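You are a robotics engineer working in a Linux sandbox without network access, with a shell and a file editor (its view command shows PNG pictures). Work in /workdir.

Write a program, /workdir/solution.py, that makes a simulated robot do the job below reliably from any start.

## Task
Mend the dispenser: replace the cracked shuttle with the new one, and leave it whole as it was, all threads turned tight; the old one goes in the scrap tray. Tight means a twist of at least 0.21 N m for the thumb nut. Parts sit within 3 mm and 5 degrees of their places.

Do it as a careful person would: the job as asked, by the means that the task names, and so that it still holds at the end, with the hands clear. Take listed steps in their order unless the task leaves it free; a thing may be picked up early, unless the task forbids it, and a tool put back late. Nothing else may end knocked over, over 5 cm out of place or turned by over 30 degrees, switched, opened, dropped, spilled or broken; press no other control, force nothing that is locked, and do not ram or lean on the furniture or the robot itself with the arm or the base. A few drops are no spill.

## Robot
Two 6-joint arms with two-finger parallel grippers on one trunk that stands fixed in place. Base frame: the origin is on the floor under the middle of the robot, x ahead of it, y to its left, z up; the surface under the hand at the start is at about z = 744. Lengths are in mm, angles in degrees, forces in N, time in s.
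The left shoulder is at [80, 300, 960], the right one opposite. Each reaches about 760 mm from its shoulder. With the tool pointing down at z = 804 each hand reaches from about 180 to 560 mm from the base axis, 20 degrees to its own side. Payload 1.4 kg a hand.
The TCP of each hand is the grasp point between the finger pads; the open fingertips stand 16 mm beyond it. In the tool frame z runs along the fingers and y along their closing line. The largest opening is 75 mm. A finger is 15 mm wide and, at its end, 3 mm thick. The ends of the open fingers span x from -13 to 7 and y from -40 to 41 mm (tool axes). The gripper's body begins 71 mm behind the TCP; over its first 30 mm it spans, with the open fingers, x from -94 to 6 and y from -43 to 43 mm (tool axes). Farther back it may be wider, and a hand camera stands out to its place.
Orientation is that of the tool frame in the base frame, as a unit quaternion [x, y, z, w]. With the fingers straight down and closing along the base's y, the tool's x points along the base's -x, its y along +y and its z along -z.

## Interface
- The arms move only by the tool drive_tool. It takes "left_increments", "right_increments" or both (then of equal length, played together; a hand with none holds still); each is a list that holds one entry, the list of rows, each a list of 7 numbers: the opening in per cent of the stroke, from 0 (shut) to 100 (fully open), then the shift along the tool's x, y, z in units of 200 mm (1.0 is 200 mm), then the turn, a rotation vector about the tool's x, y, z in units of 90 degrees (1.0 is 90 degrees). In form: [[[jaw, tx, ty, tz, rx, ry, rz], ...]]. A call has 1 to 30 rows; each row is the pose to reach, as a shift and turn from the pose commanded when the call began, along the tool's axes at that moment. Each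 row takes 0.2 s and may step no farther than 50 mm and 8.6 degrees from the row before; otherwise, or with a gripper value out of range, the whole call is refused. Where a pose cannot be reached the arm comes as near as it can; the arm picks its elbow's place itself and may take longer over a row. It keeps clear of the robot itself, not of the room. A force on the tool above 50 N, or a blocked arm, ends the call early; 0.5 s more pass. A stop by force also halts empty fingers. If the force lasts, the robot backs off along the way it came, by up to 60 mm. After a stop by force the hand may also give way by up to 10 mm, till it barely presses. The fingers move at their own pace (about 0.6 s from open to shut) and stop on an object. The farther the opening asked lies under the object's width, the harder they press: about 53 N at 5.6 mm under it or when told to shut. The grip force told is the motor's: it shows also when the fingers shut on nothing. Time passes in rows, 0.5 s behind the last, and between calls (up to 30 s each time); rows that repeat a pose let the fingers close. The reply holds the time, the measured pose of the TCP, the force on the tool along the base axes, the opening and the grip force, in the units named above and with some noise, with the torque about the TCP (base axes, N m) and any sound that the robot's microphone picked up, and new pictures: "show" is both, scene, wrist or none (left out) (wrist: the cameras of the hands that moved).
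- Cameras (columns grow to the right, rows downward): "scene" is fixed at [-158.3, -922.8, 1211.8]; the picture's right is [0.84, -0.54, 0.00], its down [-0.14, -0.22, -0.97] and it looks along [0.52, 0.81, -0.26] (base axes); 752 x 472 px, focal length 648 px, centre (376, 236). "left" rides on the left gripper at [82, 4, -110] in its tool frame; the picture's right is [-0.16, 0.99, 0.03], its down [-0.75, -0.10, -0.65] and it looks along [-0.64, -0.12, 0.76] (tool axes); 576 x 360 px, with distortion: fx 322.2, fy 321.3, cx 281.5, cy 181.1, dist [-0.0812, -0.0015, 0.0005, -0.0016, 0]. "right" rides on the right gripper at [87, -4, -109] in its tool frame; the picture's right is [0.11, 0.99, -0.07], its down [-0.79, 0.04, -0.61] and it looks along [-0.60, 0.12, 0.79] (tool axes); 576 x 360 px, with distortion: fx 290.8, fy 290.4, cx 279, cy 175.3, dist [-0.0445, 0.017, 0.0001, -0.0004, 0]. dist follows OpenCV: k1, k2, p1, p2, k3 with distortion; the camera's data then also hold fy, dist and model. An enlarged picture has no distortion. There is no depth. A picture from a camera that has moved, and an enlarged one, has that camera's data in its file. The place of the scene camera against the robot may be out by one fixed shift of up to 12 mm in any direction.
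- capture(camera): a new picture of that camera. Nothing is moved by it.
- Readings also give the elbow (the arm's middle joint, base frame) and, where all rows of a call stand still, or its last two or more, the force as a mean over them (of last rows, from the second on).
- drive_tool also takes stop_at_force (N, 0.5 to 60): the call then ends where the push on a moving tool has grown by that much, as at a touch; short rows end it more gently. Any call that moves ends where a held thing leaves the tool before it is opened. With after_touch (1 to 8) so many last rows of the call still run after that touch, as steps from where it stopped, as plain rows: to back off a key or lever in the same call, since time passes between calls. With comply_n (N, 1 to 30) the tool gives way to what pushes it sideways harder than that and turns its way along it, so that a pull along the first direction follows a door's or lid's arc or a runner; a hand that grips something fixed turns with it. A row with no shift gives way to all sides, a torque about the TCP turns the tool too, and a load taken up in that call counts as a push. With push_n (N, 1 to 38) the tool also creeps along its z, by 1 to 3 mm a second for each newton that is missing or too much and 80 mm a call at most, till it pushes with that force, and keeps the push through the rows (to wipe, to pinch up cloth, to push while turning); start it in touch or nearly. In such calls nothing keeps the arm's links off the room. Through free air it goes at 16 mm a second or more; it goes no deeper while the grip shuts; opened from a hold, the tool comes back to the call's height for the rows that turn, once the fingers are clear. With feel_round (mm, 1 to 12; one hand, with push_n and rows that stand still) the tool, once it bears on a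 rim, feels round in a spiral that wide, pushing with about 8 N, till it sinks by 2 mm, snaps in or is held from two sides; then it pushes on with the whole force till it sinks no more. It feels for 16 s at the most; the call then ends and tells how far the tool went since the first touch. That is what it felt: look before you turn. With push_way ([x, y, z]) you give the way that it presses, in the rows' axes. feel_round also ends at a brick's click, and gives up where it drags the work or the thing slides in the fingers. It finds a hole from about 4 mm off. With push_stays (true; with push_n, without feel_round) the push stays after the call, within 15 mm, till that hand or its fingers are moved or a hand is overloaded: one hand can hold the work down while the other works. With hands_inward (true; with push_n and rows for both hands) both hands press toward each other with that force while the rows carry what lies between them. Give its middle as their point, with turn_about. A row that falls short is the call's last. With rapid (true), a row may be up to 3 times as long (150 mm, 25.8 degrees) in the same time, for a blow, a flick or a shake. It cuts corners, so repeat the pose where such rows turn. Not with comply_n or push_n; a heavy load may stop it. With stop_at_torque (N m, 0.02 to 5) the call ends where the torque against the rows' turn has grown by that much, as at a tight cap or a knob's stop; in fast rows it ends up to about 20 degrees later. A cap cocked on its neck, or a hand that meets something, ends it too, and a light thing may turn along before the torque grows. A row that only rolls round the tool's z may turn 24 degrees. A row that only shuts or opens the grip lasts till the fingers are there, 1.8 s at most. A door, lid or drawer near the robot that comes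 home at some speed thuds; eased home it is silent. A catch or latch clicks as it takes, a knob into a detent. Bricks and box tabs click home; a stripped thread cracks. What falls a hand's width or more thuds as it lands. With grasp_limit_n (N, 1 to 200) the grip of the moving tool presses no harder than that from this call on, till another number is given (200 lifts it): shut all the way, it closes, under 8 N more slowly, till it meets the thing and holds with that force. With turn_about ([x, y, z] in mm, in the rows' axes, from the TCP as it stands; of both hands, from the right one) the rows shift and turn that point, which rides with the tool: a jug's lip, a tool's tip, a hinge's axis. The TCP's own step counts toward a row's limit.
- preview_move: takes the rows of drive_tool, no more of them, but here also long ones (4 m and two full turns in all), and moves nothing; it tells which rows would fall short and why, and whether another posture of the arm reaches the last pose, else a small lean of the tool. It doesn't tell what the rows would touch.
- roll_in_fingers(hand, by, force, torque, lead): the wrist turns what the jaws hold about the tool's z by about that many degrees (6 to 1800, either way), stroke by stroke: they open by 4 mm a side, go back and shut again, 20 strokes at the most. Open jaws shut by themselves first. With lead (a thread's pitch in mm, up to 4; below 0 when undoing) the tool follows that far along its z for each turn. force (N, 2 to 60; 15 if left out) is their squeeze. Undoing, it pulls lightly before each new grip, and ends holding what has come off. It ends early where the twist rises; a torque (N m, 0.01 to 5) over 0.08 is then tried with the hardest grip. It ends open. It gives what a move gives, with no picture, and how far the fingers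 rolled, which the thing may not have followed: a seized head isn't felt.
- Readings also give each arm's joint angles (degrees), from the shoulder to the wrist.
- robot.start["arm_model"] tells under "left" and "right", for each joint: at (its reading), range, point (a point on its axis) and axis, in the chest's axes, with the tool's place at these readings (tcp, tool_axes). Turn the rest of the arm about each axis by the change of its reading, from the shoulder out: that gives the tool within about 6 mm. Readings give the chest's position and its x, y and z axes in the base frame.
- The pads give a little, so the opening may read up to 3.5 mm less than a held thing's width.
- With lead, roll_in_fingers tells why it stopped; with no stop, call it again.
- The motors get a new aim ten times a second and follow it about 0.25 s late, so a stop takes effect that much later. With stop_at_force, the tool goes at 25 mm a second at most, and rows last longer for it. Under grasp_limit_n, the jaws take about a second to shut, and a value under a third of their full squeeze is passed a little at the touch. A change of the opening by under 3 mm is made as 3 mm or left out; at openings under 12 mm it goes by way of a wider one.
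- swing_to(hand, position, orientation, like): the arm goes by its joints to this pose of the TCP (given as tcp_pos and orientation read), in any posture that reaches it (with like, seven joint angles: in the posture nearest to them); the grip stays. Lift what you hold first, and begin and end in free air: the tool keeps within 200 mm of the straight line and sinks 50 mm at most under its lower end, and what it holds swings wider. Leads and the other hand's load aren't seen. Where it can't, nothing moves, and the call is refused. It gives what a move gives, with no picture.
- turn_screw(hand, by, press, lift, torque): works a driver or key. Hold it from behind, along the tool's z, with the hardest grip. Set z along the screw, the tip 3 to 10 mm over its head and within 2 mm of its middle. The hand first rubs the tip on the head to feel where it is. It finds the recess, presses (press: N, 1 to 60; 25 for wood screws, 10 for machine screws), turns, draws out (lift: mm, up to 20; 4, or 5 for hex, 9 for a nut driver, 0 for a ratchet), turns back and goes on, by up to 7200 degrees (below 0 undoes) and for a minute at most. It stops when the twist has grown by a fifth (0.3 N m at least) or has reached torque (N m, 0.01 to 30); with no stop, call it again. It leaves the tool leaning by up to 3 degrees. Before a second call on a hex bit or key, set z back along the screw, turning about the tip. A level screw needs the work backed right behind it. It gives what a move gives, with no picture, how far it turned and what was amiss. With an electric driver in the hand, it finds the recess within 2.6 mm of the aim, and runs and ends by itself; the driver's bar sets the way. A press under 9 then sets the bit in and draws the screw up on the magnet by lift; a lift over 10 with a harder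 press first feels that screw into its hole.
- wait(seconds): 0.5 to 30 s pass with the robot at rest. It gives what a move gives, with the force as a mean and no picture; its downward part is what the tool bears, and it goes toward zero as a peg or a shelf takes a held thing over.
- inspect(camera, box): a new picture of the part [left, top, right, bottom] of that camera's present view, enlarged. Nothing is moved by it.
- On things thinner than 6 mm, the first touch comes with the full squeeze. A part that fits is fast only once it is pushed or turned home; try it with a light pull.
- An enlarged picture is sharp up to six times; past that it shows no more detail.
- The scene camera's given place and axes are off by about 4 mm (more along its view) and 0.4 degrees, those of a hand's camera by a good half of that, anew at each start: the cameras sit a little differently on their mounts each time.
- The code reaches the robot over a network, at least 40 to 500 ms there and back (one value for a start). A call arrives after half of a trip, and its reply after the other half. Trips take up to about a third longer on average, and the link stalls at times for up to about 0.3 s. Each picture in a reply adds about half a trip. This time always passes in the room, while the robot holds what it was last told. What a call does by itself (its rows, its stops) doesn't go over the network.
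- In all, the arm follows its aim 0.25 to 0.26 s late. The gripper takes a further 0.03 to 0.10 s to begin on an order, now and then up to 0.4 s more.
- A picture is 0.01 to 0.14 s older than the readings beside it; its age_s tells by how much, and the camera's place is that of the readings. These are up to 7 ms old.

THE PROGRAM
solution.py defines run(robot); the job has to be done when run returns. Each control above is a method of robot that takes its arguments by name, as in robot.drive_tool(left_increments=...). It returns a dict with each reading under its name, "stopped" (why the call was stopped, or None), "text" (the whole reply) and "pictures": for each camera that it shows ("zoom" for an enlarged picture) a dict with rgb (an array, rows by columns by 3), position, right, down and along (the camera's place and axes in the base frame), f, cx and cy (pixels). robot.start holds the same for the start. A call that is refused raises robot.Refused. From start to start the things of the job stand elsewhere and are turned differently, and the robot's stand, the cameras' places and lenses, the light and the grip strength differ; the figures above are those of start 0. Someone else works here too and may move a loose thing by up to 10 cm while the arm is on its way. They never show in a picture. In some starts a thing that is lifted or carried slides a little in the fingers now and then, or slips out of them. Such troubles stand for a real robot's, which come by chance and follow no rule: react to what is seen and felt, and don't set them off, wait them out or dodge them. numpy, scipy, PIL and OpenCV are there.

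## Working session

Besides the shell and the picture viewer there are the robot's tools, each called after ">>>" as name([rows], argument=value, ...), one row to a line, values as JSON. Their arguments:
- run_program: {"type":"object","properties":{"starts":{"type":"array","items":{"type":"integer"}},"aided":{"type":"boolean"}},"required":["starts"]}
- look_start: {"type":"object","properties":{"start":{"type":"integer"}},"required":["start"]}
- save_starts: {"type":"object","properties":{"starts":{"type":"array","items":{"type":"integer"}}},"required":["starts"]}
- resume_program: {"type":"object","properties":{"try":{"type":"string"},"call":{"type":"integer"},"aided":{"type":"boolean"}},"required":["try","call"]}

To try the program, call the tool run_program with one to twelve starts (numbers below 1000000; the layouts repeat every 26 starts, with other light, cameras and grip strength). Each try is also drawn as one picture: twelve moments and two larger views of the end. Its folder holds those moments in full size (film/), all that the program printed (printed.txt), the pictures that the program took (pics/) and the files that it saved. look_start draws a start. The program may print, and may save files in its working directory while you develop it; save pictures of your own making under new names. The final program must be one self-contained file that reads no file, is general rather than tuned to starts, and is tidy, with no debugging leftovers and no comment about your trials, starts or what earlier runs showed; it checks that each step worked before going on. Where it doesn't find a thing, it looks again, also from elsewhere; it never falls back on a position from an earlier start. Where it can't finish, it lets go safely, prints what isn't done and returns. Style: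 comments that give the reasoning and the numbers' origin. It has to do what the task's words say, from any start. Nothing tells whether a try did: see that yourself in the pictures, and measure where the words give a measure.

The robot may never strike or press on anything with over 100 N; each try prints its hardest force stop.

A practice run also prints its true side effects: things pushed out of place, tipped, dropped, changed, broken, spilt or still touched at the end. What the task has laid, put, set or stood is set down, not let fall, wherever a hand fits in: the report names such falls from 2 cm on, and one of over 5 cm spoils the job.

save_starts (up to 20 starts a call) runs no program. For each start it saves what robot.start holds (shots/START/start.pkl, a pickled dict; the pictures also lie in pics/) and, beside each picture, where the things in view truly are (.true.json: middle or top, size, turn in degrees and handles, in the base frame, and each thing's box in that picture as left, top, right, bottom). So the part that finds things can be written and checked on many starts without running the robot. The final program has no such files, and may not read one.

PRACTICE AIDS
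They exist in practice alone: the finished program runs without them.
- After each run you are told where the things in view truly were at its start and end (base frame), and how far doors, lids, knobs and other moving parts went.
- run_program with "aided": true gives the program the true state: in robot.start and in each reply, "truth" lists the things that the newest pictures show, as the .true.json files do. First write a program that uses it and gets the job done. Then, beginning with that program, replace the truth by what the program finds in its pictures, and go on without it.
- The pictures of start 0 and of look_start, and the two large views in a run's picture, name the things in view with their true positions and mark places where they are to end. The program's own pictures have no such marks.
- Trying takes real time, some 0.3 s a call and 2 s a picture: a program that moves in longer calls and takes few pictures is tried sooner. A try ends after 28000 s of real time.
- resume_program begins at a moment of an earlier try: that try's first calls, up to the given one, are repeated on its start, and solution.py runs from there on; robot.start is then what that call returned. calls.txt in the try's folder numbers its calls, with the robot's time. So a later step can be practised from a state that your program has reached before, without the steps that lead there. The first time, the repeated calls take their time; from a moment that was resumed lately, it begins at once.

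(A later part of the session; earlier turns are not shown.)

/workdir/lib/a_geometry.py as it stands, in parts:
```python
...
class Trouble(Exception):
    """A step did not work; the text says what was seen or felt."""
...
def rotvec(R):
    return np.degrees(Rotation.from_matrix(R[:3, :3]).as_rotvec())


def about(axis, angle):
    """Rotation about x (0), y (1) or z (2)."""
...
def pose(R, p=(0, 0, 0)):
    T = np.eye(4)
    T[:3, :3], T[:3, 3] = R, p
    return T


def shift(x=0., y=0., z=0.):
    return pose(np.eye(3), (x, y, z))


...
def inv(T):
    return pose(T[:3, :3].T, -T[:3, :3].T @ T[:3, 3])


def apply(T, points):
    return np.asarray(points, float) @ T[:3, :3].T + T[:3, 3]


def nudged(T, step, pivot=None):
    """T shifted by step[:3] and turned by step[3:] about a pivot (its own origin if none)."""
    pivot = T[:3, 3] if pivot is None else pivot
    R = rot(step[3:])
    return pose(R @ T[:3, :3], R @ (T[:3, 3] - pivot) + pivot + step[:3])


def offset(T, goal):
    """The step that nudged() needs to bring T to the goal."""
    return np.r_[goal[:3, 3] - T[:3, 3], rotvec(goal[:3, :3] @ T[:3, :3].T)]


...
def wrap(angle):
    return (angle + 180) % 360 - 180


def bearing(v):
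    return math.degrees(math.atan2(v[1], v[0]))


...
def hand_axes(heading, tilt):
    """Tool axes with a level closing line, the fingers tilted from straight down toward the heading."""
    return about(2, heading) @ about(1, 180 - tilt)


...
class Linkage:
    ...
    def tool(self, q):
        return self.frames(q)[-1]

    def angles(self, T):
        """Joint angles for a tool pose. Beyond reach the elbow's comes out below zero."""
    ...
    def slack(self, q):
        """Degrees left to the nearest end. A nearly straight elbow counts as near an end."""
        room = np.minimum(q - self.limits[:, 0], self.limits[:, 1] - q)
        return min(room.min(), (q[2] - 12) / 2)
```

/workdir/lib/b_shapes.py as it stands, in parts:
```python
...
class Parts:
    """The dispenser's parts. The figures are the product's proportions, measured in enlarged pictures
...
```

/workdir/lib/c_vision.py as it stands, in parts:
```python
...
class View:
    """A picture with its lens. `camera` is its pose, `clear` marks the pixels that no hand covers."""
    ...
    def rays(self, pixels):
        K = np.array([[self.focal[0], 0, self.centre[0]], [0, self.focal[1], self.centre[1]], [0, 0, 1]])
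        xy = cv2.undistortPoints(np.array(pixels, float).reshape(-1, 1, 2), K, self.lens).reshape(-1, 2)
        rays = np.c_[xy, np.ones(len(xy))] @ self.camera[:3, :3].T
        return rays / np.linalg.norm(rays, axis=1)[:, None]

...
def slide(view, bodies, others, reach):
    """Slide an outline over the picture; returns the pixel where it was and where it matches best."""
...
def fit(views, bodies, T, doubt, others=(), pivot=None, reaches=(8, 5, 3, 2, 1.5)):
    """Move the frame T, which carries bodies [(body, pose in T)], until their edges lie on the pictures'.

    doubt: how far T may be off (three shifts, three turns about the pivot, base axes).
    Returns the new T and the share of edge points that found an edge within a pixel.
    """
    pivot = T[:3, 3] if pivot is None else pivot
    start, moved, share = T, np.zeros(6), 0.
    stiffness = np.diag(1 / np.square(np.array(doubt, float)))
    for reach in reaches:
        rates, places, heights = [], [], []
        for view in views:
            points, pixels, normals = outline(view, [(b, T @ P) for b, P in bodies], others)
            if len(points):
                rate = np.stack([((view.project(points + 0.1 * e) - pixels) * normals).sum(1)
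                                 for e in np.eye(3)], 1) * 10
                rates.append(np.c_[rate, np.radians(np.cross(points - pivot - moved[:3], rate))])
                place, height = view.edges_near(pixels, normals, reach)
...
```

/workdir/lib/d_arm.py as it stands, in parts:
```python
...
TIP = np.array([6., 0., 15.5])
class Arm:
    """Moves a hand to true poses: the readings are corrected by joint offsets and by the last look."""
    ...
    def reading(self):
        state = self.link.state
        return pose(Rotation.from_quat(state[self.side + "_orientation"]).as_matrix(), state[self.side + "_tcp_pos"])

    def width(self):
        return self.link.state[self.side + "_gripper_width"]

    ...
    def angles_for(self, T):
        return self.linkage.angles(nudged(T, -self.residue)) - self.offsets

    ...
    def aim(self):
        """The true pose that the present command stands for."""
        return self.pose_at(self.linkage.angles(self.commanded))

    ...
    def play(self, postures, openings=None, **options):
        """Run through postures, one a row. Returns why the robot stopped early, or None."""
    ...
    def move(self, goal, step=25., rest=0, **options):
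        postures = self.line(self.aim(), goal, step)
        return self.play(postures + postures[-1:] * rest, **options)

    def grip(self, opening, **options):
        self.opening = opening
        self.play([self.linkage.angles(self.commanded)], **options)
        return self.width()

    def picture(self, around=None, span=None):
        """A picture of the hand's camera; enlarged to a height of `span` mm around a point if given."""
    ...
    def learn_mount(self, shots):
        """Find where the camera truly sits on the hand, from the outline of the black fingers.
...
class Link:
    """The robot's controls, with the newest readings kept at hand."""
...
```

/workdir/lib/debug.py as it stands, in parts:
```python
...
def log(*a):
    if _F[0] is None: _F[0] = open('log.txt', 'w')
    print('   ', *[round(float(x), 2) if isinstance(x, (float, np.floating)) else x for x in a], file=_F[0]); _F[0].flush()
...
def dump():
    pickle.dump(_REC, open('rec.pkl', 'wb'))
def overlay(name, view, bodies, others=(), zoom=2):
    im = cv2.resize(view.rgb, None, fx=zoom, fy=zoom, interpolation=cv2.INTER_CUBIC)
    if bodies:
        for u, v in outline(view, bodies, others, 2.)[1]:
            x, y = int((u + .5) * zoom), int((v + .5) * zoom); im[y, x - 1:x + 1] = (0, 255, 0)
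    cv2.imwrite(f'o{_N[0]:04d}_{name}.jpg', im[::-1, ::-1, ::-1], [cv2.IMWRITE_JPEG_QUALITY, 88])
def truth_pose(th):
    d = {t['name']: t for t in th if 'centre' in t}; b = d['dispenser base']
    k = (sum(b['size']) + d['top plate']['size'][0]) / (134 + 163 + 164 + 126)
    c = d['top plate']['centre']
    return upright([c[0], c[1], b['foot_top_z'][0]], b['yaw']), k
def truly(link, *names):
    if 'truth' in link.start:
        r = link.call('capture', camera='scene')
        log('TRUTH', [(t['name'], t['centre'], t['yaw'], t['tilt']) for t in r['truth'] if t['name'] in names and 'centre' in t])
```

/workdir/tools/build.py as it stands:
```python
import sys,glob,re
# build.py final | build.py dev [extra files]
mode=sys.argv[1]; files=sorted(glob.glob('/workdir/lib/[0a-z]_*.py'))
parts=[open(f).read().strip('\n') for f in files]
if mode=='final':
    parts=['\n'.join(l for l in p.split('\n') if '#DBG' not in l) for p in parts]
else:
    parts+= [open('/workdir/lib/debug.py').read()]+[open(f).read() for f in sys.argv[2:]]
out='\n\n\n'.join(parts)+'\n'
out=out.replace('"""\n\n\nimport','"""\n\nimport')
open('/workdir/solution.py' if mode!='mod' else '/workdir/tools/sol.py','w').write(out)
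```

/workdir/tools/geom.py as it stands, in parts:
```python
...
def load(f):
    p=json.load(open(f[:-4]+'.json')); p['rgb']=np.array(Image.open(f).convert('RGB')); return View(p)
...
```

View /tmp/m.jpg

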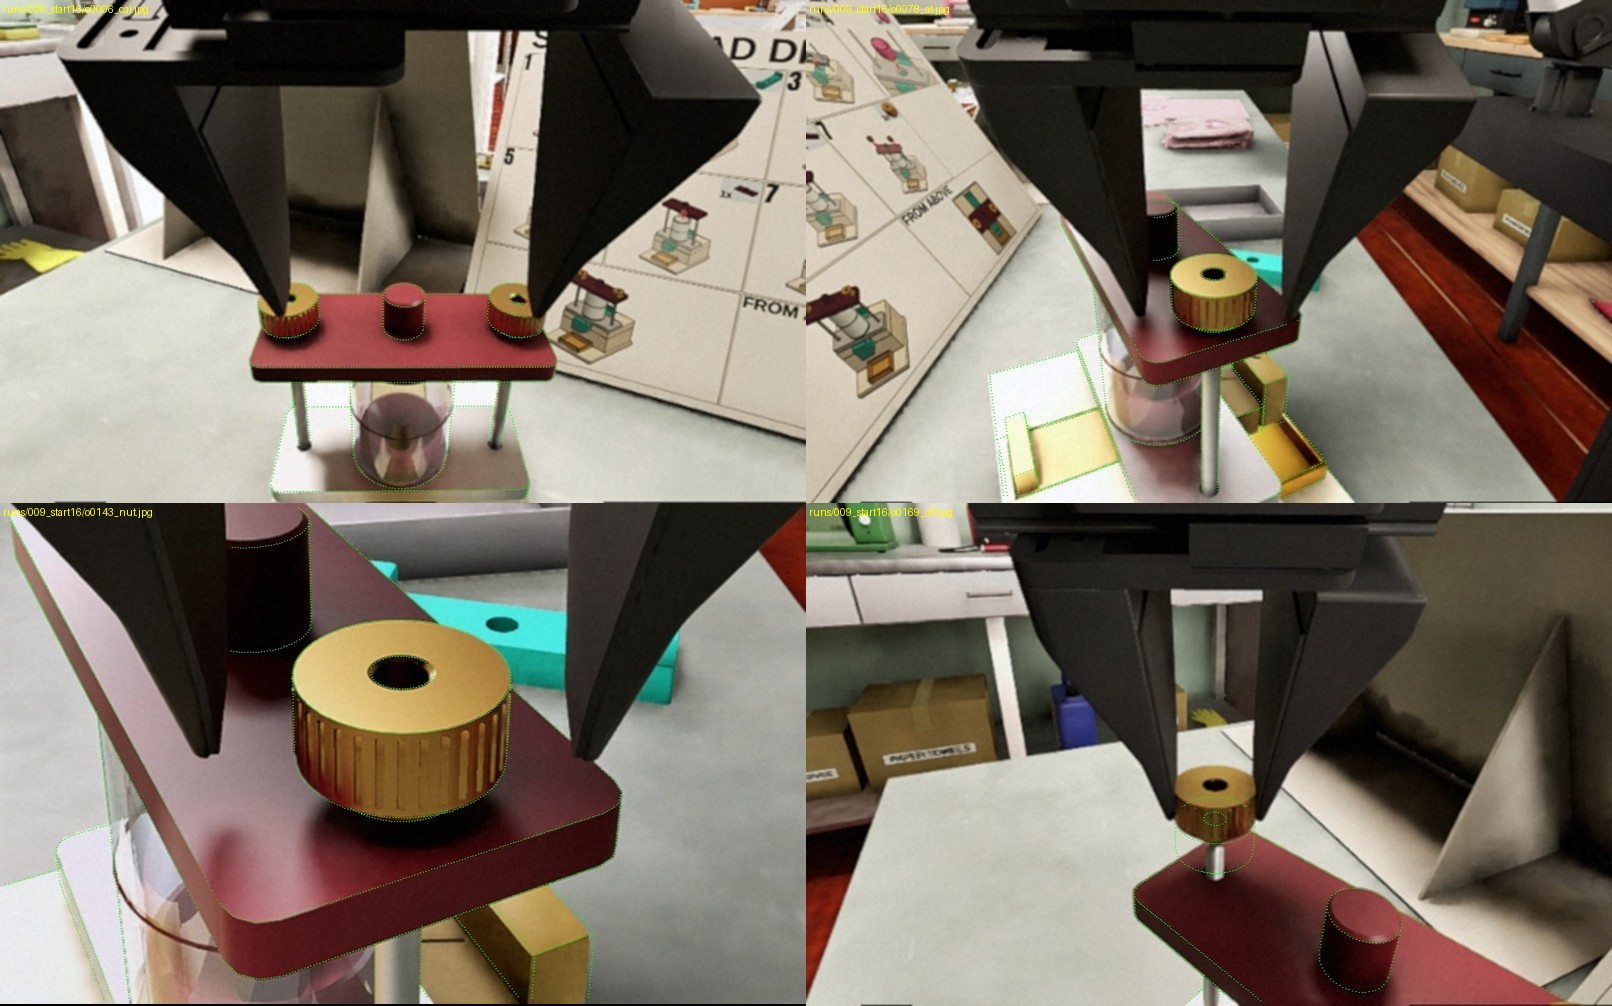

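```bash
cd /workdir && python3 - <<'E'
import re
p='lib/c_vision.py'; s=open(p).read()
s=s.replace("doubt: how far T may be off (three shifts, three turns about the pivot, base axes).","doubt: how far T may be off (three shifts, and three turns about the pivot, in its own axes).")
s=s.replace("    stiffness = np.diag(1 / np.square(np.array(doubt, float)))\n","    axes = np.kron(np.eye(2), T[:3, :3])\n    stiffness = axes / np.square(doubt) @ axes.T\n")
open(p,'w').write(s)
p='lib/debug.py'; s=open(p).read()
s+='''
def checkpoint(job, name):
    link = job.link; robot, start, state = link.robot, link.start, link.state
    link.robot = None; link.state = {k: v for k, v in state.items() if k != 'pictures'}
    class P(pickle.Pickler):
        def persistent_id(s, o): return o.__name__ if isinstance(o, type) and globals().get(o.__name__) is o and o.__module__ == Link.__module__ else None
    with open(f'ck_{name}.pkl', 'wb') as f: P(f).dump((_N[0], job))
    link.robot, link.state = robot, state; log('CHECKPOINT', name, 'call', _N[0], 'real', time.time() - _T0)
def restore(robot, path):
    class U(pickle.Unpickler):
        def persistent_load(s, n): return globals()[n]
    _N[0], job = U(open(path, 'rb')).load(); job.link.robot = robot
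    if 'left_tcp_pos' in robot.start: job.link.state = robot.start
    return job
'''
open(p,'w').write(s)
E
cat > src/e5.py <<'E'
def dither(q,amp=1.,n=6):
    a=np.array([.9,1.,-1.4,1.,1.,1.])*amp
    return [q+a*(-1)**k*(1-k/n) for k in range(n)]+[q]
def tip_pose(p,h,tilt):
    R=hand_axes(h,tilt); return pose(R,np.asarray(p,float)-R@TIP)
class Rig:
    def __init__(s, robot):
        s.link=Link(robot); s.L=Arm(s.link,'left'); s.R=Arm(s.link,'right'); s.O,s.k=truth_pose(robot.start['truth']); s.parts=Parts(s.k); s.obs=[]
        s.nuts=[shift(x,0,s.parts.nut_seat) for x in s.parts.rod_x]; s.stack=np.eye(4); s.sh=shift(z=s.parts.channel_floor); s.up=False; s.shin=True; s.held=None
        s.yaw=bearing(s.O[:3,0])
    def stackb(s):
        p=s.parts; return [(p.guide,s.stack),(p.tube,s.stack),(p.top,s.stack)]
    def bodies(s):
        p=s.parts; return [(p.base,np.eye(4))]+([] if s.up else s.stackb())+([(p.shuttle,s.sh)] if s.shin and not s.up else [])
    def others(s):
        o=[(s.parts.nut,s.O@s.stack@N) for N in s.nuts if N is not None]
        if s.up: o+=[(b,s.O@P) for b,P in s.stackb()]+([(s.parts.shuttle,s.O@s.sh)] if s.shin else [])
        if s.held: o.append((s.held[1],s.held[0].tool()@s.held[2]))
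        return o
    def look(s,A,reach=0,name=None):
        v=A.picture(); T=s.O
        if reach:
            a,b=slide(v,[(b,T@P) for b,P in s.bodies()],s.others(),reach); r=v.rays([a,b]); T=nudged(T,np.r_[0,0,0,np.degrees(np.cross(*r))],v.camera[:3,3])
        T,share=fit([v],s.bodies(),T,[10,10,10,4,4,4] if reach else [3,3,3,1,1,1],s.others(),A.tool()[:3,3],(10,8,6,4,3,2,1.5) if reach else (8,5,3,2,1.5))
        true=s.O@inv(T)@A.tool(); A.residue=offset(A.linkage.tool(A.angles()+A.offsets),true); v.camera=true@A.mount
        log('look',A.side,share,'res',A.residue); s.obs.append((A,A.angles(),inv(v.camera)@s.O))
        if name: overlay(name,v,[(b,s.O@P) for b,P in s.bodies()]+s.others())
        return v
    def calib(s,A):
        obs=[o for o in s.obs if o[0] is A]
        def res(x):
            m=shift(z=130)
            return np.r_[np.concatenate([offset(s.O@m,A.linkage.tool(q+x[:6])@A.mount@T@m)/[1,1,1,.2,.2,.2] for _,q,T in obs]),x/3]
        x=least_squares(res,np.zeros(6)).x; true=A.tool(); A.offsets=x[:6]; A.residue=offset(A.linkage.tool(A.angles()+A.offsets),true); log('calib',x,A.residue)
    def joint(s,A,G):
        q0=A.linkage.angles(A.commanded); q1=A.angles_for(G); n=int(np.abs(q1-q0).sum()/7+np.abs(q1-q0)[:2].sum()/8)+1
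        A.play([q0+(q1-q0)*(j+1)/n for j in range(n)])
    def home(s,A):
        T=A.aim(); A.move(shift(z=max(0,min(60,s.O[2,3]+200-T[2,3])))@T)
        s.joint(A,pose(hand_axes(45 if A is s.L else -20,20),[270,480 if A is s.L else -380,980]))
    def prepare(s,A,headings=(0,30,-30)):
        T=A.tool(); A.move(pose(T[:3,:3],[T[0,3]-20,T[1,3],max(T[2,3],970)]))
        c=apply(s.O,[0,0,150]); az=bearing(c-A.linkage.root); shots=[]
        for h in headings:
            R=hand_axes(az+h,22 if A is s.L else 40); G=pose(R,c+R@[0,0,-70]+about(2,az+h)@[-30 if A is s.L else -70,0,0])
            A.move(G)
            if not shots:
                shots=[(A.picture(),A.width()),(View(s.link.start['pictures'][A.side]),75.)]; A.learn_mount(shots)
            s.look(A,40); s.calib(A)
    def nut_hand(s,N,h,tilt=25,dz=0):
        return tip_pose(apply(s.O,N[:3,3])+about(2,h)@[-3,0,3+dz],h,tilt)
    def fit_nut(s,A,i,name=None,doubt=(.3,.3,2,.5,.5,.01)):
        N=s.O@s.nuts[i]; v=A.picture(apply(N,[0,0,5]),60); others=[(b,s.O@P) for b,P in s.bodies()]
        N,share=fit([v],[(s.parts.nut,np.eye(4))],N,doubt,others,reaches=(20,12,8,5,3,2)); s.nuts[i]=inv(s.O)@N
        log('nut',i,s.nuts[i][:3,3]-[s.parts.rod_x[i],0,s.parts.nut_seat],rotvec(s.nuts[i]),share)
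        if name: overlay(name,v,[(s.parts.nut,N)]+others)
    def fit_held(s,name=None,at=(0,0,0),span=60,doubt=(2,2,2,2,2,.01),reaches=(20,12,8,5,3,2)):
        A,b,H=s.held; N=A.tool()@H; v=A.picture(apply(N,at),span); others=[(b,s.O@P) for b,P in s.bodies()]+s.others()[:-1]
        N,share=fit([v],[(b,np.eye(4))],N,doubt,others,A.tool()[:3,3],reaches); s.held=(A,b,inv(A.tool())@N)
        log('held moved',offset(H,s.held[2]),share,'in O',(inv(s.O)@N)[:3,3],rotvec(inv(s.O)@N))
        if name: overlay(name,v,[(b,N)]+others)
        return inv(s.O)@N
    def headings(s,i):
        L=s.L; az=bearing(apply(s.O,[s.parts.rod_x[i],0,0])-L.linkage.root); N=shift(s.parts.rod_x[i],0,s.parts.nut_seat)
        hs=[h for h in range(-80,81,5) if L.slack(s.nut_hand(N,az+h,25,15))>6]; return az+hs[0],az+hs[-1]
    def square(s,i):
        h0,h1=s.headings(i); m=(h0+h1)/2
        return np.clip(min((m+wrap(s.yaw+d-m) for d in (0,180)),key=lambda h:abs(h-m)),h0,h1)
    def arc(s,N,h0,h1,dz=0,step=15,**o):
        n=int(abs(h1-h0)/step)+1; return s.L.play([s.L.angles_for(s.nut_hand(N,h,25,dz)) for h in np.linspace(h0,h1,n+1)[1:]],**o)
    def unscrew(s,i):
        L=s.L; h0,h1=s.headings(i); log('headings',h0,h1,'yaw',s.yaw)
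        L.opening=42; L.move(s.nut_hand(s.nuts[i],h0,25,35)); s.look(L,15); L.move(s.nut_hand(s.nuts[i],h0),10)
        for st in range(30):
            if st%3==0: s.look(L); s.fit_nut(L,i); s.nuts[i]=shift(s.parts.rod_x[i],0,s.nuts[i][2,3]); L.move(s.nut_hand(s.nuts[i],h0))
            L.grip(0); s.arc(s.nuts[i],h0,h1,rapid=True); s.nuts[i][2,3]+=(h1-h0)/360; z=s.nuts[i][2,3]-s.parts.nut_seat
            if z>4.3:
                z0=L.reading()[2,3]; H=inv(L.tool())@s.O@s.nuts[i]; L.move(s.nut_hand(s.nuts[i],h1,25,14),rest=1); log('PULL',z,L.reading()[2,3]-z0)
                if L.reading()[2,3]-z0>4: s.held=(L,s.parts.nut,H); s.nuts[i]=None; return
                L.move(s.nut_hand(s.nuts[i],h1,25,0))
            L.grip(42); s.arc(s.nuts[i],h1,h0,1,rapid=True)
        raise Trouble('nut')
    def carry(s,N,h):
        A,b,H=s.held; R=hand_axes(h,25); return pose(R,apply(s.O,N[:3,3])-R@H[:3,3])
    def park(s,i):
        L=s.L; L.move(shift(z=12)@L.aim()); h=s.square(i); P=shift(np.sign(s.parts.rod_x[i])*28*s.k,0,s.parts.nut_seat)
        L.move(s.carry(shift(z=25)@P,h)); s.look(L); s.fit_held(); L.play(dither(L.angles_for(s.carry(shift(z=22)@P,h))))
        L.move(s.carry(shift(z=-3)@P,h),5); s.look(L); s.fit_held('park'); L.grip(42); s.held=None; s.nuts[i]=P
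        L.move(shift(z=40)@L.aim()); s.look(L); s.fit_nut(L,i,'parked',(3,3,.1,.1,.1,.01)); truly(s.link,'thumb nut','dispenser base')
    def roles(s): return (s.L,s.R,-1) if s.yaw>-90 else (s.R,s.L,1)
    def guide_hand(s,back=0,up=0,tilt=58):
        e=s.roles()[2]; return s.O@tip_pose([e*(30*s.k+back),0,66.6*s.k+1.5+up],90+90*e,tilt)
    def fit_stack(s,A,name=None):
        v=s.look(A); T,share=fit([v],[(b,np.eye(4)) for b,_ in s.stackb()[:1]],s.O@s.stack,(.5,.5,3,2,2,.5),[(s.parts.base,s.O)],apply(s.O,[0,0,80])); s.stack=inv(s.O)@T
        log('STACK',apply(s.stack,[0,0,70])-[0,0,70],rotvec(s.stack),share)
        if name: overlay(name,v,[(b,s.O@P) for b,P in s.bodies()]+s.others())
    def lift(s):
        A=s.roles()[0]; A.opening=75; log('slack',A.slack(s.guide_hand(70,120)),A.slack(s.guide_hand(60,25)),A.slack(s.guide_hand()))
        s.joint(A,s.guide_hand(80,130)); A.move(s.guide_hand(55,20)); s.look(A,20,'pre'); A.move(s.guide_hand(3,6),10); s.look(A); A.play(dither(A.angles_for(s.guide_hand()),.5)); s.look(A,name='atguide')
        log('guide err',offset(s.guide_hand(),A.tool())); A.grip(0); s.look(A); z0=A.tool()[2,3]; s.up=True; up=0
        for j in range(6):
            miss=16*s.k-(apply(s.stack,[0,0,70])[2]-70)
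            if abs(miss)<1: break
            up+=miss*(1 if j else .8); A.move(s.guide_hand(0,up),4,rest=1); s.stack=shift(z=A.tool()[2,3]-z0); s.fit_stack(A,'lift' if j<2 else None)
        truly(s.link,'top plate','dispenser base')
    def lower(s):
        A=s.roles()[0]; A.move(s.guide_hand(0,-2),4,rest=1); s.stack=np.eye(4); s.fit_stack(A); A.grip(75); s.up=False; A.move(s.guide_hand(5,8)); A.move(s.guide_hand(60,25)); s.look(A,name='lowered'); A.move(s.guide_hand(80,130)); s.home(A)
    def knob_hand(s,dy=0,dz=0): return s.O@tip_pose([0,-46*s.k+dy,50*s.k+5+dz],90,44)
    def pull(s):
        A=s.roles()[1]; A.opening=60; log('slack',A.slack(s.knob_hand(-100,130)),A.slack(s.knob_hand(-110)),A.slack(s.knob_hand()))
        s.joint(A,s.knob_hand(-80,130)); A.move(s.knob_hand(-40,10)); s.look(A,20,'preknob'); A.move(s.knob_hand(-3),10); s.look(A); A.play(dither(A.angles_for(s.knob_hand()),.5)); s.look(A,name='atknob')
        log('knob err',offset(s.knob_hand(),A.tool())); A.grip(0); s.look(A); s.held=(A,s.parts.shuttle,inv(A.tool())@s.O@s.sh); s.shin=False
        for d in (30,60,85,110):
            A.move(s.knob_hand(-d,1),6); s.look(A); s.fit_held('pull',(0,20,10),90,(.7,2,2,3,.7,.7),(12,8,5,3,2))
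        truly(s.link,'top plate','dispenser base','cracked shuttle')
    def push(s,dx=0):
        A=s.roles()[1]; at=lambda d,x=0,z=2: s.O@shift(x,d*s.k,50*s.k+z)@inv(s.held[2])
        see=lambda n=None:(s.look(A),s.fit_held(n,(0,40,10),80,(.7,2,2,3,.7,.7),(12,8,5,3,2)))[1]
        fix=np.zeros(3)
        for j in range(3):
            A.play(dither(A.angles_for(at(-102,dx+fix[0],2+fix[2])))); S=see(); e=apply(S,[0,66*s.k,0])-[dx,0,50*s.k+2]; log('NOSE',e); fix-=e*.8
            if abs(e[0])<.4 and abs(e[2])<.8: fix+=e*.8; break
        A.move(at(-82,dx+fix[0],2+fix[2]),3); S=see('enter'); log('ENTER',dx,apply(S,[0,66*s.k,0]))
        return at,see,fix
E
cat > src/e5m.py <<'E'
def run(robot):
    try: main(robot)
    except Exception: log(traceback.format_exc()); print('crash')
    finally: dump()
def main(robot):
    g=Rig(robot); g.prepare(g.L)
    for i in (0,1): g.unscrew(i); g.park(i)
    g.home(g.L); g.prepare(g.R,(0,20,-20)); g.home(g.R); checkpoint(g,'parked')
    g.lift(); checkpoint(g,'lifted'); g.pull(); checkpoint(g,'pulled')
    A=g.roles()[1]
    for dx in (2,-1,0):
        at,see,fix=g.push(dx)
        if dx: A.move(at(-104),5)
    for d in (-50,-20,3): A.move(at(d,fix[0],1+fix[2]),5); see('in')
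    A.grip(60); g.held=None; g.shin=True; A.move(g.knob_hand(-50,10)); g.look(A,name='done'); A.move(g.knob_hand(-80,130)); g.home(A); g.lower(); checkpoint(g,'lowered')
    truly(g.link,'top plate','dispenser base','cracked shuttle','thumb nut')
E
python3 tools/build.py dev src/e5.py src/e5m.py
```

```text
(no output)
```

>>> run_program(starts=[16,2,23], aided=true)

```text
start 16: the program ran to its end; ended at 445 s after 315 calls; force stops 0; side effects: none; picture: runs/010_start16/film.png
truly, at the start (base frame, mm): dispenser base middle [522.0, 196.0, 818.0], turned -61.0 degrees; shuttle middle [469.0, -54.0, 751.0], turned 78.0 degrees; guide plate middle [527.0, 198.0, 807.0], turned -61.0 degrees; pink hopper cone middle [527.0, 198.0, 817.0], turned -61.0 degrees; hopper tube middle [527.0, 198.0, 846.0], turned -61.0 degrees; top plate middle [527.0, 198.0, 891.0], turned -61.0 degrees; thumb nut middle [502.0, 242.0, 897.0], turned -61.0 degrees; thumb nut middle [551.0, 154.0, 897.0], turned -61.0 degrees; cracked shuttle middle [529.0, 200.0, 801.0], turned -61.0 degrees; scrap tray top [532.0, -173.0, 740.0], turned -77.0 degrees; scrap tray middle [532.0, -173.0, 751.0], turned -77.0 degrees; folded pink t-shirt middle [546.0, -582.0, 766.0], turned -83.0 degrees; folded pink t-shirt middle [551.0, -588.0, 746.0], turned -86.0 degrees; spinner leaflet middle [769.0, 468.0, 868.0], turned 96.0 degrees
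truly, at the end (base frame, mm): dispenser base middle [526.0, 216.0, 818.0], turned -58.0 degrees; shuttle middle [469.0, -54.0, 751.0], turned 78.0 degrees; guide plate middle [530.0, 218.0, 807.0], turned -58.0 degrees; pink hopper cone middle [530.0, 219.0, 817.0], turned -58.0 degrees; hopper tube middle [529.0, 219.0, 846.0], turned -58.0 degrees; top plate middle [530.0, 218.0, 891.0], turned -58.0 degrees; thumb nut middle [516.0, 241.0, 897.0], turned -78.0 degrees; thumb nut middle [544.0, 194.0, 897.0], turned -48.0 degrees; cracked shuttle middle [534.0, 220.0, 801.0], turned -58.0 degrees; scrap tray top [532.0, -173.0, 740.0], turned -77.0 degrees; scrap tray middle [532.0, -173.0, 751.0], turned -77.0 degrees; folded pink t-shirt middle [546.0, -582.0, 766.0], turned -83.0 degrees; folded pink t-shirt middle [551.0, -588.0, 746.0], turned -86.0 degrees

start 2: the program ran to its end; ended at 622 s after 417 calls; force stops 0; side effects: none; picture: runs/010_start2/film.png
truly, at the start (base frame, mm): dispenser base middle [535.0, 145.0, 823.0], turned -127.0 degrees; shuttle middle [527.0, -105.0, 761.0], turned -94.0 degrees; guide plate middle [539.0, 142.0, 812.0], turned -127.0 degrees; pink hopper cone middle [539.0, 142.0, 821.0], turned -127.0 degrees; top plate middle [539.0, 142.0, 890.0], turned -127.0 degrees; thumb nut middle [567.0, 179.0, 895.0], turned -127.0 degrees; thumb nut middle [511.0, 106.0, 895.0], turned -127.0 degrees; cracked shuttle middle [541.0, 141.0, 807.0], turned -127.0 degrees; scrap tray top [512.0, -236.0, 751.0], turned -87.0 degrees; scrap tray middle [512.0, -236.0, 762.0], turned -87.0 degrees; folded pink t-shirt middle [473.0, -671.0, 777.0], turned -88.0 degrees; folded pink t-shirt middle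 [477.0, -678.0, 757.0], turned -90.0 degrees; spinner leaflet middle [779.0, 358.0, 870.0], turned 91.0 degrees; dispenser leaflet middle [776.0, -73.0, 870.0], turned -81.0 degrees; kit leaflet middle [773.0, -516.0, 870.0], turned 110.0 degrees
truly, at the end (base frame, mm): dispenser base middle [529.0, 134.0, 823.0], turned -127.0 degrees; shuttle middle [527.0, -105.0, 761.0], turned -94.0 degrees; guide plate middle [533.0, 131.0, 812.0], turned -126.0 degrees; pink hopper cone middle [533.0, 130.0, 821.0], turned -126.0 degrees; hopper tube middle [532.0, 130.0, 848.0], turned -127.0 degrees; top plate middle [533.0, 129.0, 908.0], turned -128.0 degrees; thumb nut middle [547.0, 148.0, 913.0], turned -56.0 degrees; thumb nut middle [514.0, 110.0, 913.0], turned -88.0 degrees; cracked shuttle middle [459.0, 185.0, 777.0], turned -128.0 degrees; scrap tray top [512.0, -236.0, 751.0], turned -87.0 degrees; scrap tray middle [512.0, -236.0, 762.0], turned -87.0 degrees; folded pink t-shirt middle [473.0, -671.0, 777.0], turned -88.0 degrees; folded pink t-shirt middle [477.0, -678.0, 757.0], turned -90.0 degrees

start 23: the program ran to its end; ended at 386 s after 289 calls; force stops 0; side effects: none; picture: runs/010_start23/film.png
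truly, at the start (base frame, mm): dispenser base middle [470.0, 229.0, 823.0], turned -90.0 degrees; shuttle middle [409.0, -14.0, 760.0], turned 108.0 degrees; guide plate middle [475.0, 229.0, 812.0], turned -90.0 degrees; pink hopper cone middle [475.0, 229.0, 821.0], turned -90.0 degrees; hopper tube middle [475.0, 229.0, 849.0], turned -90.0 degrees; top plate middle [475.0, 229.0, 891.0], turned -90.0 degrees; thumb nut middle [475.0, 276.0, 896.0], turned -90.0 degrees; thumb nut middle [476.0, 182.0, 896.0], turned -90.0 degrees; cracked shuttle middle [478.0, 229.0, 807.0], turned -90.0 degrees; scrap tray top [460.0, -132.0, 750.0], turned -97.0 degrees; scrap tray middle [460.0, -132.0, 760.0], turned -97.0 degrees; folded pink t-shirt middle [424.0, -621.0, 776.0], turned -90.0 degrees; folded pink t-shirt middle [428.0, -628.0, 756.0], turned -93.0 degrees; spinner leaflet middle [772.0, 394.0, 884.0], turned 89.0 degrees; kit leaflet middle [746.0, -544.0, 884.0], turned 75.0 degrees; dispenser leaflet middle [759.0, -46.0, 884.0], turned -91.0 degrees
truly, at the end (base frame, mm): dispenser base middle [483.0, 217.0, 823.0], turned -92.0 degrees; shuttle middle [409.0, -14.0, 760.0], turned 108.0 degrees; guide plate middle [488.0, 217.0, 812.0], turned -92.0 degrees; pink hopper cone middle [487.0, 217.0, 821.0], turned -93.0 degrees; hopper tube middle [488.0, 217.0, 849.0], turned -92.0 degrees; top plate middle [488.0, 216.0, 891.0], turned -92.0 degrees; thumb nut middle [489.0, 243.0, 897.0], turned -140.0 degrees; thumb nut middle [486.0, 192.0, 897.0], turned -130.0 degrees; cracked shuttle middle [491.0, 216.0, 807.0], turned -93.0 degrees; scrap tray top [460.0, -132.0, 750.0], turned -97.0 degrees; folded pink t-shirt middle [424.0, -621.0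, 776.0], turned -90.0 degrees; folded pink t-shirt middle [428.0, -628.0, 756.0], turned -93.0 degrees; scrap tray middle [460.0, -132.0, 760.0], turned -97.0 degrees
```

```bash
cd /workdir; for s in 16 2 23; do echo == $s; grep -E "PULL|STACK|NOSE|ENTER|CHECK|slack|err |Error|Trouble|headings|calib|TRUTH" runs/010_start$s/log.txt | cut -c1-230 | sed 's/  */ /g'; done
```

```text
== 16
 calib [ 1.46 1.97 -2.48 3.38 2.65 0.53] [ 0.29 0.03 0.21 -0. 0.07 -0.01]
 calib [ 1.4 2.01 -2.43 3.22 2.69 0.55] [ 0.23 -0.48 -0.37 -0.05 -0.06 -0.12]
 calib [ 1.35 2.09 -2.61 3.37 2.65 0.53] [ 0.34 -0.65 0.66 0.09 0.07 -0.05]
 headings -87.46 72.54 yaw -61.0
 PULL 4.51 1.1
 PULL 4.96 0.9
 PULL 5.4 12.2
 TRUTH [('dispenser base', [522.0, 196.0, 818.0], -61.0, 0), ('thumb nut', [513.0, 223.0, 897.0], -81.0, 0), ('thumb nut', [551.0, 155.0, 897.0], -61.0, 0)]
 headings -76.55 43.45 yaw -61.0
 PULL 4.36 1.4
 PULL 4.7 0.9
 PULL 5.03 1.2
 PULL 5.38 12.1
 TRUTH [('dispenser base', [522.0, 196.0, 818.0], -61.0, 0), ('thumb nut', [541.0, 175.0, 897.0], -51.0, 0)]
 calib [ 0.01 -1.09 2.52 -1.92 0.17 1.85] [-0.22 -0.18 -0.24 0.05 -0.04 -0.01]
 calib [ 0.05 -1.3 2.88 -2.07 0.13 1.85] [-1.11 -0.4 -0.36 0.07 -0.03 0.05]
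 calib [ 0.04 -1.17 2.84 -2.07 0.03 1.82] [-1. 0.83 -1.89 -0.13 0.07 -0.02]
 CHECKPOINT parked call 204 real 478.53
 slack 34.53 35.08 39.05
 guide err [ 0.24 0.68 2.35 -1.15 -0.48 -0.17]
 STACK [-0.02 -0.36 3.43] [-0.55 -0.26 0.26] 0.85
 STACK [-0.33 0.05 6.28] [ 0.05 1.33 -0.06] 0.9
 STACK [ 0.16 -0.28 18.33] [0.04 1.7 0.26] 0.98
 STACK [ 0.15 -0.29 18.37] [-0.02 1.67 0.29] 0.98
 STACK [ 0.06 -0.28 17.33] [ 0. -0.8 0.24] 0.55
 STACK [ 0.23 -0.27 18.22] [0.13 1.46 0.24] 0.99
 TRUTH [('dispenser base', [521.0, 196.0, 818.0], -61.0, 0), ('top plate', [526.0, 197.0, 907.0], -61.0, 3)]
 CHECKPOINT lifted call 227 real 523.3
 slack 25.16 33.68 11.91
 knob err [-15.07 -2.23 -2.19 -3.2 2.24 1.34]
 TRUTH [('dispenser base', [526.0, 213.0, 818.0], -59.0, 0), ('top plate', [531.0, 215.0, 905.0], -58.0, 3), ('cracked shuttle', [534.0, 218.0, 801.0], -59.0, 0)]
 CHECKPOINT pulled call 250 real 594.28
 NOSE [ 0.82 -37.66 -0.39]
 NOSE [ -1.65 -38.94 -4.95]
 NOSE [ -0.26 -36.16 -4.33]
 ENTER 2 [ 0.48 -18.05 63.25]
 NOSE [ 2.12 -39.28 -2.41]
 NOSE [ -3.01 -36.74 0.39]
 NOSE [ 0.53 -37.5 5.6 ]
 ENTER -1 [ -2.28 -16.98 55.73]
 NOSE [ 0.46 -37.14 -4.91]
 NOSE [ -0.36 -39.11 -2.13]
 NOSE [ -0.56 -36.7 13.45]
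 ENTER 0 [ 0.61 -18.45 43.62]
 STACK [-0.52 0.14 -1.52] [2.08 1.72 0.18] 0.44
 CHECKPOINT lowered call 314 real 758.16
 TRUTH [('dispenser base', [526.0, 216.0, 818.0], -58.0, 0), ('top plate', [530.0, 218.0, 891.0], -58.0, 0), ('thumb nut', [516.0, 241.0, 897.0], -78.0, 0), ('thumb nut', [544.0, 194.0, 897.0], -48.0, 0), ('cracked shuttle', [5
== 2
 calib [-1.2 -4.17 5.54 -5.63 -1.68 -1.74] [-0.6 0.12 -0.43 -0.03 -0.14 0.01]
 calib [-1.22 -4.1 5.65 -5.44 -1.58 -1.82] [-2.21 -0.48 -1.63 0.08 0.27 0.13]
 calib [-1.15 -4.51 6.42 -6.02 -1.55 -1.74] [-1.49 1.01 -1.06 -0.11 -0.44 0.11]
 headings -48.43 26.57 yaw -127.0
 PULL 4.33 1.4
 PULL 4.52 1.8
 PULL 4.73 2.4
 PULL 4.94 2.6
 PULL 5.05 3.2
 PULL 5.26 2.6
 PULL 5.47 9.6
 TRUTH [('dispenser base', [535.0, 147.0, 823.0], -128.0, 0), ('thumb nut', [553.0, 163.0, 895.0], -56.0, 0), ('thumb nut', [511.0, 107.0, 895.0], -128.0, 0)]
 headings -88.38 41.62 yaw -127.0
 PULL 4.46 2.4
 PULL 4.82 2.1
 PULL 5.18 2.9
 PULL 5.48 2.7
 PULL 5.84 9.4
 TRUTH [('dispenser base', [534.0, 142.0, 823.0], -126.0, 0), ('thumb nut', [551.0, 159.0, 895.0], -54.0, 0), ('thumb nut', [519.0, 118.0, 895.0], -86.0, 0)]
 calib [-0.16 2.35 -2.57 2.96 1.72 1.34] [ 0.19 0.26 0.29 -0.06 0.05 -0.01]
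 calib [-0.01 2.28 -2.51 2.88 1.7 1.43] [-0.91 1.59 0.49 0.09 -0.06 0.05]
 calib [-0.16 2.56 -3.03 3.32 1.55 1.24] [ 1.52 -0.27 -0.28 -0.31 0.23 -0.06]
 CHECKPOINT parked call 308 real 664.15
 slack 38.48 41.14 31.81
 guide err [-0.3 -0.15 1.13 -0.23 0.16 0.18]
 STACK [ 0.19 -0.59 0.56] [-0.37 -0.12 -0.42] 0.99
 STACK [ 0.35 -0.56 1.47] [-0.42 -0.42 -0.41] 0.99
 STACK [ 0.23 -0.22 6.77] [-0.1 -0.52 -0.19] 0.89
 STACK [-0.02 -0.19 33.26] [-0.25 -0.09 -0.27] 0.92
 STACK [-0.12 -0.2 28.6 ] [-0.16 -0.41 -0.22] 0.99
 STACK [ 0.01 -0.2 16.55] [-0.41 -0.14 -0.23] 1.0
 TRUTH [('dispenser base', [528.0, 136.0, 823.0], -126.0, 0), ('top plate', [530.0, 132.0, 908.0], -126.0, 4)]
 CHECKPOINT lifted call 331 real 729.21
 slack 45.77 38.58 43.55
 knob err [ 4.39 10.05 3.05 -1.78 -0.06 -0.79]
 TRUTH [('dispenser base', [528.0, 136.0, 823.0], -127.0, 0), ('top plate', [531.0, 130.0, 908.0], -129.0, 0), ('cracked shuttle', [448.0, 197.0, 802.0], -123.0, 4)]
 CHECKPOINT pulled call 353 real 813.61
 NOSE [ -3.2 -39.44 -3.69]
 NOSE [ 5.38 -38.04 -2.26]
 NOSE [ 0.55 -37.74 -1.95]
 ENTER 2 [ 1.61 -24.9 40.21]
 NOSE [ 1.9 -41.86 -3.68]
 NOSE [ -0.11 -38.6 -2.55]
 NOSE [ 1.1 -38.11 -1.84]
 ENTER -1 [ -0.52 -27.98 40.45]
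 NOSE [ 1.51 -36.41 -4.3 ]
 NOSE [ 1.54 -38.31 -2.46]
 NOSE [ -0.6 -37.98 -2.47]
 ENTER 0 [ -0.32 -26.68 45.27]
 STACK [-0.19 0.12 0.8 ] [-0.29 0.29 0.14] 0.97
 CHECKPOINT lowered call 416 real 1017.99
 TRUTH [('dispenser base', [529.0, 134.0, 823.0], -127.0, 0), ('top plate', [533.0, 129.0, 908.0], -128.0, 0), ('thumb nut', [547.0, 148.0, 913.0], -56.0, 0), ('thumb nut', [514.0, 110.0, 913.0], -88.0, 0), ('cracked shuttle', 
== 23
 calib [ 0.3 -2.25 2.42 -2.27 0.64 -0.49] [-0.2 0.04 -0.16 -0.01 -0.05 0. ]
 calib [ 0.16 -2.34 2.67 -2.5 0.57 -0.58] [-0.46 -0.6 -0.64 0.02 -0.08 -0.03]
 calib [ 0.19 -2.34 2.71 -2.54 0.51 -0.51] [-0. 1.05 -0.25 0.14 0.01 -0.06]
 headings -83.32 76.68 yaw -90.0
 PULL 4.48 1.2
 PULL 4.93 11.8
 TRUTH [('dispenser base', [470.0, 229.0, 823.0], -90.0, 0), ('thumb nut', [475.0, 256.0, 897.0], -137.0, 0), ('thumb nut', [475.0, 182.0, 896.0], -90.0, 0)]
 headings -95.86 64.14 yaw -90.0
 PULL 4.37 0.6
 PULL 4.81 1.2
 PULL 5.26 12.3
 TRUTH [('dispenser base', [470.0, 229.0, 823.0], -90.0, 0), ('thumb nut', [475.0, 256.0, 897.0], -137.0, 0), ('thumb nut', [474.0, 205.0, 897.0], -128.0, 0)]
 calib [-0.89 1.08 -1.12 2.07 -0.89 1.26] [ 0.13 0.13 0.18 -0.03 0.04 0. ]
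 calib [-0.71 0.97 -0.95 1.92 -0.75 1.27] [-1.01 0.98 0.24 -0.01 -0.14 0.07]
 calib [-0.79 1.05 -1.1 2.07 -0.96 1.19] [ 0.17 -0.44 0.41 0.03 0.27 0.18]
 CHECKPOINT parked call 178 real 380.85
 slack 18.74 23.33 14.65
 guide err [-2.3 2.12 2.73 -0.05 -0.05 0.04]
 STACK [ 0.5 -0.41 -0.02] [-0.22 -0.71 -0.36] 0.99
 STACK [ 0.47 -0.39 2.19] [-0.32 -0.5 -0.34] 0.86
 STACK [-0.02 -0.41 16.67] [-0.04 -0.14 -0.38] 0.69
 STACK [-0.02 -0.4 16.75] [-0.03 -0.09 -0.38] 0.69
 STACK [-0.03 -0.39 16.74] [-0.04 -0.11 -0.37] 0.69
 STACK [ 0.01 -0.4 16.69] [-0.02 -0.18 -0.37] 0.69
 TRUTH [('dispenser base', [470.0, 229.0, 823.0], -90.0, 0), ('top plate', [475.0, 230.0, 907.0], -90.0, 1)]
 CHECKPOINT lifted call 201 real 425.42
 slack 36.88 13.64 36.56
 knob err [-12.16 -14.26 0.55 0.62 1.99 -4.32]
 TRUTH [('dispenser base', [482.0, 216.0, 823.0], -92.0, 0), ('top plate', [487.0, 216.0, 900.0], -92.0, 1), ('cracked shuttle', [491.0, 216.0, 807.0], -92.0, 0)]
 CHECKPOINT pulled call 224 real 508.2
 NOSE [ 0.25 -35.6 -7.7 ]
 NOSE [ 0.52 -38.61 5.42]
 NOSE [ -1.56 -36.19 1.55]
 ENTER 2 [ 3.13 -19.46 47.39]
 NOSE [ -1.83 -33.34 -1.25]
 NOSE [ 3.86 -35.29 4.94]
 NOSE [ -1.61 -40.04 -5.7 ]
 ENTER -1 [ -0.27 -20.44 45.69]
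 NOSE [ -0.65 -31.02 -0.83]
 NOSE [ 0.77 -32.37 -3.24]
 NOSE [ 1.16 -33. 0.15]
 ENTER 0 [ -2.56 -17.17 47.58]
 STACK [ 0.37 -0.35 0.9 ] [ 1.14 0.29 -0.51] 0.72
 CHECKPOINT lowered call 288 real 708.82
 TRUTH [('dispenser base', [483.0, 217.0, 823.0], -92.0, 0), ('top plate', [488.0, 216.0, 891.0], -92.0, 0), ('thumb nut', [489.0, 243.0, 897.0], -140.0, 0), ('thumb nut', [486.0, 192.0, 897.0], -130.0, 0), ('cracked shuttle', 
```

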